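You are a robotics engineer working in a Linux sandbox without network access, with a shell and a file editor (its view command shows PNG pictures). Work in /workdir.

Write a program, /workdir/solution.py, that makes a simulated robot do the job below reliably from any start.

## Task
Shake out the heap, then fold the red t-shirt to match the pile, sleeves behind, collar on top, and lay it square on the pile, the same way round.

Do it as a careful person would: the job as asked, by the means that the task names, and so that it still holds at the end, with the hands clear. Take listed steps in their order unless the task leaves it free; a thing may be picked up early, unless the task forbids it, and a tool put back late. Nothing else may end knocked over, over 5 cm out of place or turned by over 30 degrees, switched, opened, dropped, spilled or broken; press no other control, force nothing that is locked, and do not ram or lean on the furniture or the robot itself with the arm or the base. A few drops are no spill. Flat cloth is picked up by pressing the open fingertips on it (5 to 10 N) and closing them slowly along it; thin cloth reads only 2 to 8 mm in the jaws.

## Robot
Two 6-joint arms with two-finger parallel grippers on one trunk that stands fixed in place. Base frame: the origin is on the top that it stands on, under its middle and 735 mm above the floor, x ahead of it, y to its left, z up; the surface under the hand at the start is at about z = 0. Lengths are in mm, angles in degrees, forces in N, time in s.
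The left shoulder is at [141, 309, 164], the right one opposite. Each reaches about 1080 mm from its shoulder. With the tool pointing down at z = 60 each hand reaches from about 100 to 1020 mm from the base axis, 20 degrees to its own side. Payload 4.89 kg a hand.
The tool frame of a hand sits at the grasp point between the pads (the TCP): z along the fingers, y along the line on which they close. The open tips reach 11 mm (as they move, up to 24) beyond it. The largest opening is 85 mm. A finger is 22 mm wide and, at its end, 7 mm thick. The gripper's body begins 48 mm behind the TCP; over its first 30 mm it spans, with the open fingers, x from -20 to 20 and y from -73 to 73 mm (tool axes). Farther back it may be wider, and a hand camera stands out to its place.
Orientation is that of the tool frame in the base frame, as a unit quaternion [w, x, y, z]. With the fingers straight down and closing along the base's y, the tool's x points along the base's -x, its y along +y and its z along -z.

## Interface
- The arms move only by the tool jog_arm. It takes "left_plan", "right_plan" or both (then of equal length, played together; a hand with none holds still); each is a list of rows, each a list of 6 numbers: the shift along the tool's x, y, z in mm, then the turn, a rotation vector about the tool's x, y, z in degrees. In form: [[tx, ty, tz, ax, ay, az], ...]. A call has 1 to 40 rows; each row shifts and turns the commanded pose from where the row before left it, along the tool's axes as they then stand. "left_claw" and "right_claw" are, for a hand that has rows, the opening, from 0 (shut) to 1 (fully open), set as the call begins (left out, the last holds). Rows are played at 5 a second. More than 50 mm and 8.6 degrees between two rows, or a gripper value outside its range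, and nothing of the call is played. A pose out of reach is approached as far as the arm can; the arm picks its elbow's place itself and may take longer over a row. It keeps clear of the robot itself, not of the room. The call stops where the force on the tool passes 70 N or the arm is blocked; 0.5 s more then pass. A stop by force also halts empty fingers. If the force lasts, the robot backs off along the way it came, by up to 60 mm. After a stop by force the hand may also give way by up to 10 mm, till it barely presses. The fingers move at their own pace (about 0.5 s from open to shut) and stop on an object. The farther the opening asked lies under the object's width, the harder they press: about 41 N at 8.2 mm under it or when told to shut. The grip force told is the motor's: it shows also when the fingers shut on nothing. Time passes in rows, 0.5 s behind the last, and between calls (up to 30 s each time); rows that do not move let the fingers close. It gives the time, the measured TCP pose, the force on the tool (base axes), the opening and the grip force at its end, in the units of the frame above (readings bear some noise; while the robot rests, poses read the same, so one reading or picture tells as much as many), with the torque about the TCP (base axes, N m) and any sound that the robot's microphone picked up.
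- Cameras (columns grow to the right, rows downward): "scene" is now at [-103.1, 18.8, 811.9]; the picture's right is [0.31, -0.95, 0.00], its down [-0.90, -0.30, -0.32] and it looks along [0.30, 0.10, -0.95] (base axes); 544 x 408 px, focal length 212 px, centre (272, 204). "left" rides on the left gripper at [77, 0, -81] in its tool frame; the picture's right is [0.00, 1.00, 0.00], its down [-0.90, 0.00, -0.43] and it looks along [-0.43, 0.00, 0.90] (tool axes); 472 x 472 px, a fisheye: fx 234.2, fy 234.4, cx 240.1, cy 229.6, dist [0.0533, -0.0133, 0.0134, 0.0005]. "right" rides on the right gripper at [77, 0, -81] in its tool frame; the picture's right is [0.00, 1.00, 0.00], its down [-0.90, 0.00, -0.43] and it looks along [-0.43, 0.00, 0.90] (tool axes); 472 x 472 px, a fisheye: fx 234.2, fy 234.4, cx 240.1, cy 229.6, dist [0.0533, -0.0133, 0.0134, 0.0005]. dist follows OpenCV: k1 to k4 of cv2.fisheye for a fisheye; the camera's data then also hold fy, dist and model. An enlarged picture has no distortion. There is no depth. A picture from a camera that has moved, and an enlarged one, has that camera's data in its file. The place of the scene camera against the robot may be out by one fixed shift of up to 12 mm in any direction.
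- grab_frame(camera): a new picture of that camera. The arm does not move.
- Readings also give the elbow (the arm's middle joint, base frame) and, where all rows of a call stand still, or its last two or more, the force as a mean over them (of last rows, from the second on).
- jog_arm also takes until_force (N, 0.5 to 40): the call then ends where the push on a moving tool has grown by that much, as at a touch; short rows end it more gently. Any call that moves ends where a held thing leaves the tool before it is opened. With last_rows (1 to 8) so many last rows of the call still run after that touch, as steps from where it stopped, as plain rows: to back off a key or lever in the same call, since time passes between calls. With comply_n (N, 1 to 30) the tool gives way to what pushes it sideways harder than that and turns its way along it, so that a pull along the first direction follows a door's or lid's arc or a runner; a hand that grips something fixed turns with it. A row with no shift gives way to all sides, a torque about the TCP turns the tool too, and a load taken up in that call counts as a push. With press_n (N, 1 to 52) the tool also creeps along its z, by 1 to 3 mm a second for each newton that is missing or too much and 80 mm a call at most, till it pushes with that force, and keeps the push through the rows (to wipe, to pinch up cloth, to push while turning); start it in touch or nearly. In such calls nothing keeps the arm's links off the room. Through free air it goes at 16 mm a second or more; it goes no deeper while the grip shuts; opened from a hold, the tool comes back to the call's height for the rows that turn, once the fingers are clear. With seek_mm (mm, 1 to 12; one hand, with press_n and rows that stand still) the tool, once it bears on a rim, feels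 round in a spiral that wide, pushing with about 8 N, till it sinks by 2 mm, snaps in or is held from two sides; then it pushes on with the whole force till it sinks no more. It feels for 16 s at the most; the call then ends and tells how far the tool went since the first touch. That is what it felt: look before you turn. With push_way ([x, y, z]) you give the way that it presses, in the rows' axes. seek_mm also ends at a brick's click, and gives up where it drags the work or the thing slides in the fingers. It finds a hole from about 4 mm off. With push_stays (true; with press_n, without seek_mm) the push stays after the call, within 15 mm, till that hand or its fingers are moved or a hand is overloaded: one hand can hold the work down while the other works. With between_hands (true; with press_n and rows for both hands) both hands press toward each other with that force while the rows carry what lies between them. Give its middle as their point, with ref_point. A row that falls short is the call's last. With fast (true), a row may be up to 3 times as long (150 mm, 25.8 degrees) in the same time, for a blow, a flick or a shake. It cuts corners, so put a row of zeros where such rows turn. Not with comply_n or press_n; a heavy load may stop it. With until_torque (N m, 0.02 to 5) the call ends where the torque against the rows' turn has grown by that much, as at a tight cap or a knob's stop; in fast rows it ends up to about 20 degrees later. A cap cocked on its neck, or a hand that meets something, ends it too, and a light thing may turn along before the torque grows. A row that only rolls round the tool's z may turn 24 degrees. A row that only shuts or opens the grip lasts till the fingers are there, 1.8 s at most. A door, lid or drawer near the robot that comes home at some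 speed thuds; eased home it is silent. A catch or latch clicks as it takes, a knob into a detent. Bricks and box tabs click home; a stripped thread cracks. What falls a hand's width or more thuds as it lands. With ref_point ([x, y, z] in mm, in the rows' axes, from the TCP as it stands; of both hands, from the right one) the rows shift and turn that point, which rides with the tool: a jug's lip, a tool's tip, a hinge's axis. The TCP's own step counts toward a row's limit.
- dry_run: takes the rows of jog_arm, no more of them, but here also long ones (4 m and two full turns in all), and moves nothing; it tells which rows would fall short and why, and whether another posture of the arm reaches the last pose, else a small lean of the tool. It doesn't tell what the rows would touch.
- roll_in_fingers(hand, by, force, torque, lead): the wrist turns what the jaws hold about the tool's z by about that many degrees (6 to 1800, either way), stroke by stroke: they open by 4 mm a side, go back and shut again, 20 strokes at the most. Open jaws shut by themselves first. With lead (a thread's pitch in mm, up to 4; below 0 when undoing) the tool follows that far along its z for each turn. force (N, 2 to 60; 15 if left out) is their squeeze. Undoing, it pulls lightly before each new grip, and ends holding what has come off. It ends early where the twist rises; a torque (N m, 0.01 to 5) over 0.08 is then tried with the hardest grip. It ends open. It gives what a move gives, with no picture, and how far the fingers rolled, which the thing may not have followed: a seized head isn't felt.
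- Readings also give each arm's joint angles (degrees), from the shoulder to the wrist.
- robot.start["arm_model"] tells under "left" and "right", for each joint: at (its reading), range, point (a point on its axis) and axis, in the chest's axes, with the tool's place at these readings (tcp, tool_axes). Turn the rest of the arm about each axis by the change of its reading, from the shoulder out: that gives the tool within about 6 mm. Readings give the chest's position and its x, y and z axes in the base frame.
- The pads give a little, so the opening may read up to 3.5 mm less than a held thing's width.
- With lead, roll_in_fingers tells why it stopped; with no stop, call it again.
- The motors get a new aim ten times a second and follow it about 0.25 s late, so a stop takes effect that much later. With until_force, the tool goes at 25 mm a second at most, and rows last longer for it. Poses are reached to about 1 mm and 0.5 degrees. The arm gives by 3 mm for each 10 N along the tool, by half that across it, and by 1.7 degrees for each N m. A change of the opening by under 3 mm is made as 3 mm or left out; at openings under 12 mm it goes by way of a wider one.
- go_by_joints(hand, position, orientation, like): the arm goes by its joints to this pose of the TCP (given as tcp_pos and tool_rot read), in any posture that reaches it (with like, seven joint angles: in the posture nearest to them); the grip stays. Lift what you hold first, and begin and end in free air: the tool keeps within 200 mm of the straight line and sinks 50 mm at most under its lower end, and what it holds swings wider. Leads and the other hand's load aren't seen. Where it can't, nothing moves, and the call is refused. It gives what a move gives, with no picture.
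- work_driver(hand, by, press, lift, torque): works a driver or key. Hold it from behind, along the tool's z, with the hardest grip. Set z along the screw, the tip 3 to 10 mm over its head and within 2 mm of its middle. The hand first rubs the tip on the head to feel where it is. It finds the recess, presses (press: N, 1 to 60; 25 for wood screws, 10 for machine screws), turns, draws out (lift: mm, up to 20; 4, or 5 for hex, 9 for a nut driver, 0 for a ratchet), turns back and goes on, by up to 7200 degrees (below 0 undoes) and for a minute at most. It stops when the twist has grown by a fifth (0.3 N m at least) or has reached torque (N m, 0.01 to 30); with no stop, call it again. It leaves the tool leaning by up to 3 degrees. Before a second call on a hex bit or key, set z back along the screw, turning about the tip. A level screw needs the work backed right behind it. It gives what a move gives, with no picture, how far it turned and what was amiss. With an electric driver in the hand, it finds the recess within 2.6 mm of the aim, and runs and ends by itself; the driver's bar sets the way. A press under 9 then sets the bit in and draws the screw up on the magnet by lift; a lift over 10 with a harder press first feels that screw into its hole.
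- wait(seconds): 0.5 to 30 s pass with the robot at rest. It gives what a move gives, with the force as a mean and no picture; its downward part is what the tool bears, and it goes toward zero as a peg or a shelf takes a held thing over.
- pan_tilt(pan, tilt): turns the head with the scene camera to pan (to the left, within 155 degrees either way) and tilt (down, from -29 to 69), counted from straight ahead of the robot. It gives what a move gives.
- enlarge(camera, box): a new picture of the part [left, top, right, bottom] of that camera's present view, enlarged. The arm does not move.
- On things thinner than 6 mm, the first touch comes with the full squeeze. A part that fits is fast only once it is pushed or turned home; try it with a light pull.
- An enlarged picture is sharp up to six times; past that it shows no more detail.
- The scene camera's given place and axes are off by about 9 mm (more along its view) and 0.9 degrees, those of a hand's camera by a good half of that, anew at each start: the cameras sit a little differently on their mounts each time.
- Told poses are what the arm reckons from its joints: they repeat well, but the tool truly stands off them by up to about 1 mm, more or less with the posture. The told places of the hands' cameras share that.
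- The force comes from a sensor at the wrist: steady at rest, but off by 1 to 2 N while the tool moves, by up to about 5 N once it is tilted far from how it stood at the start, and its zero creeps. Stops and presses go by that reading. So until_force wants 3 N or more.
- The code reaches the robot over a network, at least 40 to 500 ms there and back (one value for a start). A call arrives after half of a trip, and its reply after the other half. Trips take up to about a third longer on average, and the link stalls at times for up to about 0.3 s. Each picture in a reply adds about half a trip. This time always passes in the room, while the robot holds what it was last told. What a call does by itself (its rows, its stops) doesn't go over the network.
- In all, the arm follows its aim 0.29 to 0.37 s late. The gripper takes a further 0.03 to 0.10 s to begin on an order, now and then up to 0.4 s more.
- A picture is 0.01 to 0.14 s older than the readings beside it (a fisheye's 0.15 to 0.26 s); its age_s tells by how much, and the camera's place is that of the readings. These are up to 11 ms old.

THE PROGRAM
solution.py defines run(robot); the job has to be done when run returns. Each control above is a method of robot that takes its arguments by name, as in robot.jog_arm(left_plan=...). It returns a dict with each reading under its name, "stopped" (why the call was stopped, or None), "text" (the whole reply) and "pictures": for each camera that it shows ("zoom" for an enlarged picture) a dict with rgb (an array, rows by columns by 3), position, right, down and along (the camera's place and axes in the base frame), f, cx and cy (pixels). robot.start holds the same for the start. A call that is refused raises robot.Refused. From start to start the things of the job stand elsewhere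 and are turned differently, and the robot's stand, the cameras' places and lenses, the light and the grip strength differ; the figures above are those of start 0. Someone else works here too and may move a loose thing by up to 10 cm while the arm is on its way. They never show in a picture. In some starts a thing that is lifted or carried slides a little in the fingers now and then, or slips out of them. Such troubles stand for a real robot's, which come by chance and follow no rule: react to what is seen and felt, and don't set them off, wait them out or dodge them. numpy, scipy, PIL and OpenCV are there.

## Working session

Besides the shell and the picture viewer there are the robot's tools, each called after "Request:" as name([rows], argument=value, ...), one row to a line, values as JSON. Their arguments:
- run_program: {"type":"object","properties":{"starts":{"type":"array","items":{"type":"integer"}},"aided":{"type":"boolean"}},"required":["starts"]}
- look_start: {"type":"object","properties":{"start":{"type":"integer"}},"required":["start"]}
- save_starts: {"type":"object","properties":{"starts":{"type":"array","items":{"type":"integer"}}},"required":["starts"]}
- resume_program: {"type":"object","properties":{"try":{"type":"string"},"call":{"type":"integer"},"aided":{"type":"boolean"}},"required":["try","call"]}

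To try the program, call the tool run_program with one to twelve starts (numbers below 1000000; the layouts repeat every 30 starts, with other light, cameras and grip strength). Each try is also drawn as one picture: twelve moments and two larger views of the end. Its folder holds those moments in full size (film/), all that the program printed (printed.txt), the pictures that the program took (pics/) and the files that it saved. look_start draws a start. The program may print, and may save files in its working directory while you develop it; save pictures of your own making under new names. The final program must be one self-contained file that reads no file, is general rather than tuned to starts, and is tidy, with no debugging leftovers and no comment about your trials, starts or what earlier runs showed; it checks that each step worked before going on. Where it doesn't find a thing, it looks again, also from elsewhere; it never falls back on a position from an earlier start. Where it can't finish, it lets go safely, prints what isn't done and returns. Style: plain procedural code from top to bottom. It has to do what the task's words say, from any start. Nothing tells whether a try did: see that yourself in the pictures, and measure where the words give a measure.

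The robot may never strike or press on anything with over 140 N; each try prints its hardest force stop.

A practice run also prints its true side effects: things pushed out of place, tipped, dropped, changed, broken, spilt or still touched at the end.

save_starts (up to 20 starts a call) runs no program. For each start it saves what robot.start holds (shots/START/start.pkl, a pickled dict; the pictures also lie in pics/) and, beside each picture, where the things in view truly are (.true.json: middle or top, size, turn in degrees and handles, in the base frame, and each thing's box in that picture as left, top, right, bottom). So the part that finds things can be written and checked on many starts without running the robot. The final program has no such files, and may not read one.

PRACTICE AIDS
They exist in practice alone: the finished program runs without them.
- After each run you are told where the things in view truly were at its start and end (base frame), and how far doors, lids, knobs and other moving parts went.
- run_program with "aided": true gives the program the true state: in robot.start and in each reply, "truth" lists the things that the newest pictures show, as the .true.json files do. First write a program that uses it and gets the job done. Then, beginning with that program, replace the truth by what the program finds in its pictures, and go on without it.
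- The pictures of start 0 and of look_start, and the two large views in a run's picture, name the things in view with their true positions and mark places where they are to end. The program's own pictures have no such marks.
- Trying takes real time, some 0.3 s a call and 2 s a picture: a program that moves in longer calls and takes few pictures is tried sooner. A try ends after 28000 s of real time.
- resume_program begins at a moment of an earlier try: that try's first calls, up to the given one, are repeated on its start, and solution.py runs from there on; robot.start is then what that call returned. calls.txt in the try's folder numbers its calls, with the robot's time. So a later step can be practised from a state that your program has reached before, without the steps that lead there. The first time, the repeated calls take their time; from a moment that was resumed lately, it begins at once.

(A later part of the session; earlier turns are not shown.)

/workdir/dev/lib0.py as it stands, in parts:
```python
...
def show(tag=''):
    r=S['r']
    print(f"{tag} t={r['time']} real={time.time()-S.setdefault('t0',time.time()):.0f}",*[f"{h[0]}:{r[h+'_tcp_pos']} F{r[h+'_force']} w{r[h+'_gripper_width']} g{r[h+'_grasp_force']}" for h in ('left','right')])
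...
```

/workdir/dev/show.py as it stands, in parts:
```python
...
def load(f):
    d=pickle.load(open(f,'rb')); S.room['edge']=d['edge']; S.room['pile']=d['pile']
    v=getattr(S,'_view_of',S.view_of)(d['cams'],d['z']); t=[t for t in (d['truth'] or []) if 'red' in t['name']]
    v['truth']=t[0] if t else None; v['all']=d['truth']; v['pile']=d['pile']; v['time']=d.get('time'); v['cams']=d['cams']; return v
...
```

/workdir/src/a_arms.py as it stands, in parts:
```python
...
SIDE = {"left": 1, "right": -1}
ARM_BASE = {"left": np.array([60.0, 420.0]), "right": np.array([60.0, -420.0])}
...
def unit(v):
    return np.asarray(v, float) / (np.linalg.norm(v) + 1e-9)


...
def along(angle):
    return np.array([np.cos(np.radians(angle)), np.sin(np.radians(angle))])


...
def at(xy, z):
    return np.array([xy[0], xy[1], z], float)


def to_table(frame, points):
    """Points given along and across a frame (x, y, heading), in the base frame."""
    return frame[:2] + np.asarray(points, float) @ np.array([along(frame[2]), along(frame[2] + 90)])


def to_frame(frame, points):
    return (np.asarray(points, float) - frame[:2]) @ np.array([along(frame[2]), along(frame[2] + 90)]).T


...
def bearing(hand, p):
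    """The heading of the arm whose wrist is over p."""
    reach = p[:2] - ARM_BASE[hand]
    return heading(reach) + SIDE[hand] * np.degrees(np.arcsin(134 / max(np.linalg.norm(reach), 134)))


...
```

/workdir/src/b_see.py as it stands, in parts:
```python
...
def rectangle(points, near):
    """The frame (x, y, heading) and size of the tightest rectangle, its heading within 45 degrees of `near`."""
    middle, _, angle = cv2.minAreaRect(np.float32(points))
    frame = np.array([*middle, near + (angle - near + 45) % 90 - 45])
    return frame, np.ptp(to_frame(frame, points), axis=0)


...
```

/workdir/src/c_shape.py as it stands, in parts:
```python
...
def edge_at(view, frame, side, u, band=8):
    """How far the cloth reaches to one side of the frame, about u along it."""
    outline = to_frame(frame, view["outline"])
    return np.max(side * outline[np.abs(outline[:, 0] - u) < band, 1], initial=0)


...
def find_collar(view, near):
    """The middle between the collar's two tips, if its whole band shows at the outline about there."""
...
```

```bash
cd /workdir && head -7 runs/020_start28/printed.txt; cat > /tmp/cl.py <<'E'
import sys,pickle,re,collections
sys.path.insert(0,'/workdir')
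import numpy as np, solution as S
from scipy.spatial.transform import Rotation as R
from scipy.spatial.distance import cdist
D=pickle.load(open('/workdir/runs/020_start28/probe.pkl','rb'))
print(collections.Counter(re.sub(r'[-0-9.]+|, ','',t)[:130] for _,t in D).most_common(12))
UP=S.UP
def skel(hand,p,rot):
    f=rot.apply(UP); wrist=p-265*f; ahead=S.at(S.along(S.bearing(hand,wrist)),0); left=np.cross(UP,ahead)
    link=S.unit(np.cross(f,left)); w1=wrist-100*link; end=w1+S.SIDE[hand]*134*left; sh=S.at(S.ARM_BASE[hand],164)
    out,up=(end-sh)@ahead,(end-sh)[2]; span=np.hypot(out,up)
    rise=np.arctan2(up,out)+np.arccos(np.clip((425**2+span**2-392**2)/(850*span),-1,1))
    elbow=sh+425*(np.cos(rise)*ahead+np.sin(rise)*UP); off=-S.SIDE[hand]*138*left
    return dict(upper=np.linspace(sh+off,elbow+off,12),fore=np.linspace(elbow,end,12),w1=np.linspace(end,w1,5),w2=np.linspace(w1,wrist,4),tool=np.linspace(wrist,p-100*f,6),tips=np.linspace(p-100*f,p,4),cam=(p+rot.apply([77,0,-104]))[None])
rows=[]
for paths,t in D:
    n=len(paths['left'])
    short=set()
    for m in re.finditer(r'would fall short: row ([0-9, ]+)\(([^)]*)\)',t):
        if 'other arm' in m.group(2): short|={int(x) for x in re.findall(r'\d+',m.group(1))}
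    if 'fall short' in t and not short: continue
    if short and short!={n} : continue
    a,b=[skel(h,paths[h][-1][0],R.from_quat(paths[h][-1][1])) for h in S.HANDS]
    d={(i,j):cdist(a[i],b[j]).min() for i in a for j in b}; k=min(d,key=d.get)
    rows.append((d[k],k,bool(short),d))
rows.sort(key=lambda r:r[0])
print(len(rows))
for lo in range(0,200,10):
    r=[x for x in rows if lo<=x[0]<lo+10]
    print(lo,sum(x[2] for x in r),len(r),[x[1] for x in r if x[2]!=(lo<90)][:8])
pickle.dump(rows,open('/tmp/rows.pkl','wb'))
E
python3 /tmp/cl.py
```

```text
near 0.0 s None l:[399.1, -50.1, 10.9] F[-0.6, 0.0, 0.7] w34.0 g0.1 r:[399.4, -350.6, 9.9] F[-0.2, 0.0, 0.1] w34.0 g0.0
press 4 34 1.6 s None l:[399.1, -50.2, 1.6] F[-0.6, 0.4, -0.4] w34.0 g0.0 r:[399.5, -350.5, 1.0] F[-0.1, 0.1, 0.2] w34.0 g0.0
press 3 34 1.5 s None l:[399.5, -50.2, 0.0] F[-1.7, 2.4, 10.0] w34.4 g0.7 r:[399.8, -350.4, -0.1] F[-2.0, 0.6, 9.2] w34.0 g1.0
press 2 20 2.2 s None l:[399.8, -50.3, 1.0] F[1.9, 1.6, 5.4] w19.9 g0.2 r:[400.0, -350.7, 0.9] F[-1.7, -2.6, 9.2] w19.5 g0.1
press 2 0 1.7 s None l:[399.5, -50.4, 0.8] F[-2.0, 2.0, 9.0] w0.0 g33.9 r:[399.4, -350.0, 0.9] F[-1.7, -0.3, 7.4] w0.0 g30.8
press 2 0 1.2 s None l:[399.5, -50.4, 0.8] F[-1.5, 1.4, 6.4] w0.0 g33.8 r:[399.4, -350.0, 0.9] F[-1.8, 0.0, 6.7] w0.0 g31.1
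time: 12.4
[('every row is in reach', 379), ('left hand would fall short: row  (row : the arm would meet the other arm; short by  mm and  degrees; another posture of the arm re', 27), ('right hand would fall short: row  (row : the arm would meet the other arm; short by  mm and  degrees; another posture of the arm r', 7), ('left hand would fall short: row  (row : the arm would meet the other arm; short by  mm and  degrees; no clear posture reaches the ', 3), ("right hand would fall short: row  (row : the arm would meet the robot's body; short by  mm and  degrees; no clear posture reaches ", 2), ('right hand would fall short: row  (row : the arm would meet the other arm; short by  mm and  degrees; no clear posture reaches the', 1), ("left hand would fall short: row  (row : the arm would meet the robot's body; short by  mm and  degrees; no clear posture reaches t", 1)]
416
0 2 2 []
10 5 5 []
20 2 7 [('tool', 'tool'), ('cam', 'cam'), ('tool', 'w2'), ('cam', 'cam'), ('cam', 'cam')]
30 2 5 [('cam', 'cam'), ('cam', 'cam'), ('cam', 'cam')]
40 4 5 [('cam', 'cam')]
50 5 11 [('cam', 'tool'), ('cam', 'tool'), ('tips', 'cam'), ('cam', 'cam'), ('cam', 'cam'), ('tips', 'cam')]
60 5 11 [('cam', 'tool'), ('cam', 'cam'), ('tool', 'cam'), ('tool', 'cam'), ('tool', 'cam'), ('cam', 'tool')]
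70 2 20 [('cam', 'cam'), ('tool', 'cam'), ('tool', 'cam'), ('cam', 'tips'), ('cam', 'cam'), ('tool', 'cam'), ('cam', 'cam'), ('tool', 'cam')]
80 3 13 [('tool', 'cam'), ('cam', 'tool'), ('cam', 'tips'), ('tool', 'cam'), ('w2', 'w2'), ('w2', 'w2'), ('cam', 'cam'), ('cam', 'tool')]
90 4 14 [('tool', 'w2'), ('w2', 'w2'), ('w1', 'w2'), ('w2', 'tool')]
100 1 14 [('tips', 'upper')]
110 0 27 []
120 2 28 [('tool', 'upper'), ('upper', 'tool')]
130 0 26 []
140 0 28 []
150 0 17 []
160 0 16 []
170 0 20 []
180 0 18 []
190 0 14 []
```

```bash
cd /workdir/runs && python3 - <<'E'
import sys,re; sys.path.insert(0,'/workdir/dev')
import show,cv2,numpy as np
S=show.S
for s,k in [(16,6),(18,6),(19,4),(20,4),(21,4),(22,9),(27,5)]:
    fr=np.array([float(x) for x in re.search(r'flat \[(.*?)\]',open(f'019_start{s}/printed.txt').read()).group(1).split()])
    print('start',s)
    for j in range(0,4):
        try: v=show.load(f'019_start{s}/view{k+j:02d}.pkl')
        except FileNotFoundError: continue
        o=S.to_frame(fr,v['outline']); col=S.find_collar(v,S.to_table(fr,(420,0)))
        print('  ',j,'L',[int(S.edge_at(v,fr,1,u)) for u in (40,120,210,290,370)],'R',[int(S.edge_at(v,fr,-1,u)) for u in (40,120,210,290,370)],'u',int(o[:,0].min()),int(o[:,0].max()),'collar',None if col is None else np.round(S.to_frame(fr,col)),'rect',np.round(S.rectangle(v['outline'],0)[1]),'top',v['truth']['top_z'])
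E
```

```text
start 16
   0 L [165, 164, 166, 231, 213] R [163, 162, 160, 189, 209] u -3 440 collar [441.  -0.] rect [443. 463.] top 23.0
   1 L [91, 93, 91, 89, 88] R [153, 154, 156, 191, 194] u -10 435 collar [435.  -2.] rect [448. 298.] top 21.0
   2 L [88, 91, 91, 89, 87] R [86, 91, 92, 95, 98] u -13 436 collar [434.  -5.] rect [445. 188.] top 33.0
   3 L [0, 0, 92, 91, 90] R [0, 0, 95, 96, 99] u 192 423 collar [422.  -4.] rect [231. 191.] top 41.0
start 18
   0 L [161, 159, 159, 193, 183] R [163, 164, 164, 204, 170] u -8 424 collar [422.  -0.] rect [424. 411.] top 29.0
   1 L [94, 99, 102, 102, 99] R [150, 153, 155, 198, 159] u -27 423 collar [422.  -2.] rect [445. 306.] top 32.0
   2 L [95, 102, 108, 110, 113] R [79, 84, 86, 88, 91] u -31 421 collar [418.   2.] rect [450. 207.] top 38.0
   3 L [0, 0, 110, 110, 121] R [0, 0, 91, 89, 90] u 179 409 collar [408.   5.] rect [231. 212.] top 42.0
start 19
   0 L [152, 150, 154, 189, 184] R [154, 157, 158, 175, 187] u -8 432 collar [431.  -0.] rect [436. 408.] top 23.0
   1 L [95, 100, 95, 88, 86] R [151, 154, 155, 173, 179] u -11 434 collar [434.  -8.] rect [443. 280.] top 33.0
   2 L [97, 105, 104, 102, 103] R [81, 87, 86, 82, 79] u -18 431 collar [430.   6.] rect [449. 194.] top 33.0
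start 20
   0 L [159, 164, 161, 185, 178] R [160, 161, 160, 198, 157] u -4 420 collar [420.  -0.] rect [423. 400.] top 30.0
   1 L [84, 89, 91, 93, 94] R [159, 159, 157, 197, 151] u -29 419 collar [419.  -0.] rect [448. 291.] top 30.0
   2 L [90, 96, 102, 107, 111] R [79, 89, 90, 87, 86] u -28 416 collar None rect [446. 199.] top 34.0
   3 L [0, 0, 103, 112, 116] R [0, 0, 96, 89, 81] u 171 405 collar [404.  17.] rect [232. 204.] top 45.0
start 21
   0 L [160, 163, 163, 170, 182] R [160, 160, 160, 172, 183] u -1 438 collar [438.   0.] rect [439. 374.] top 24.0
   1 L [92, 99, 97, 94, 95] R [149, 149, 149, 167, 169] u -9 436 collar [436.   3.] rect [448. 281.] top 34.0
   2 L [83, 94, 95, 95, 98] R [92, 94, 90, 86, 81] u -14 433 collar [433.   3.] rect [452. 190.] top 34.0
   3 L [0, 0, 103, 102, 104] R [0, 0, 87, 94, 95] u 194 425 collar [425.   8.] rect [230. 202.] top 39.0
start 22
   0 L [154, 156, 157, 180, 158] R [159, 160, 162, 207, 151] u -4 412 collar [412.  -0.] rect [414. 405.] top 29.0
   1 L [95, 98, 100, 100, 99] R [148, 150, 154, 200, 139] u -35 413 collar [412.  -0.] rect [446. 306.] top 27.0
   2 L [93, 99, 106, 111, 115] R [93, 96, 95, 92, 91] u -38 410 collar [409.   7.] rect [452. 208.] top 34.0
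start 27
   0 L [153, 155, 155, 172, 184] R [144, 154, 158, 171, 188] u -7 436 collar [436.   0.] rect [440. 380.] top 31.0
   1 L [93, 94, 95, 94, 93] R [139, 148, 153, 170, 183] u -11 435 collar [433.  -3.] rect [449. 285.] top 33.0
   2 L [87, 90, 94, 98, 99] R [90, 94, 93, 89, 87] u -10 433 collar [432.  -1.] rect [444. 188.] top 41.0
   3 L [0, 0, 93, 98, 98] R [0, 0, 93, 93, 94] u 190 420 collar [418.  -2.] rect [230. 195.] top 41.0
```

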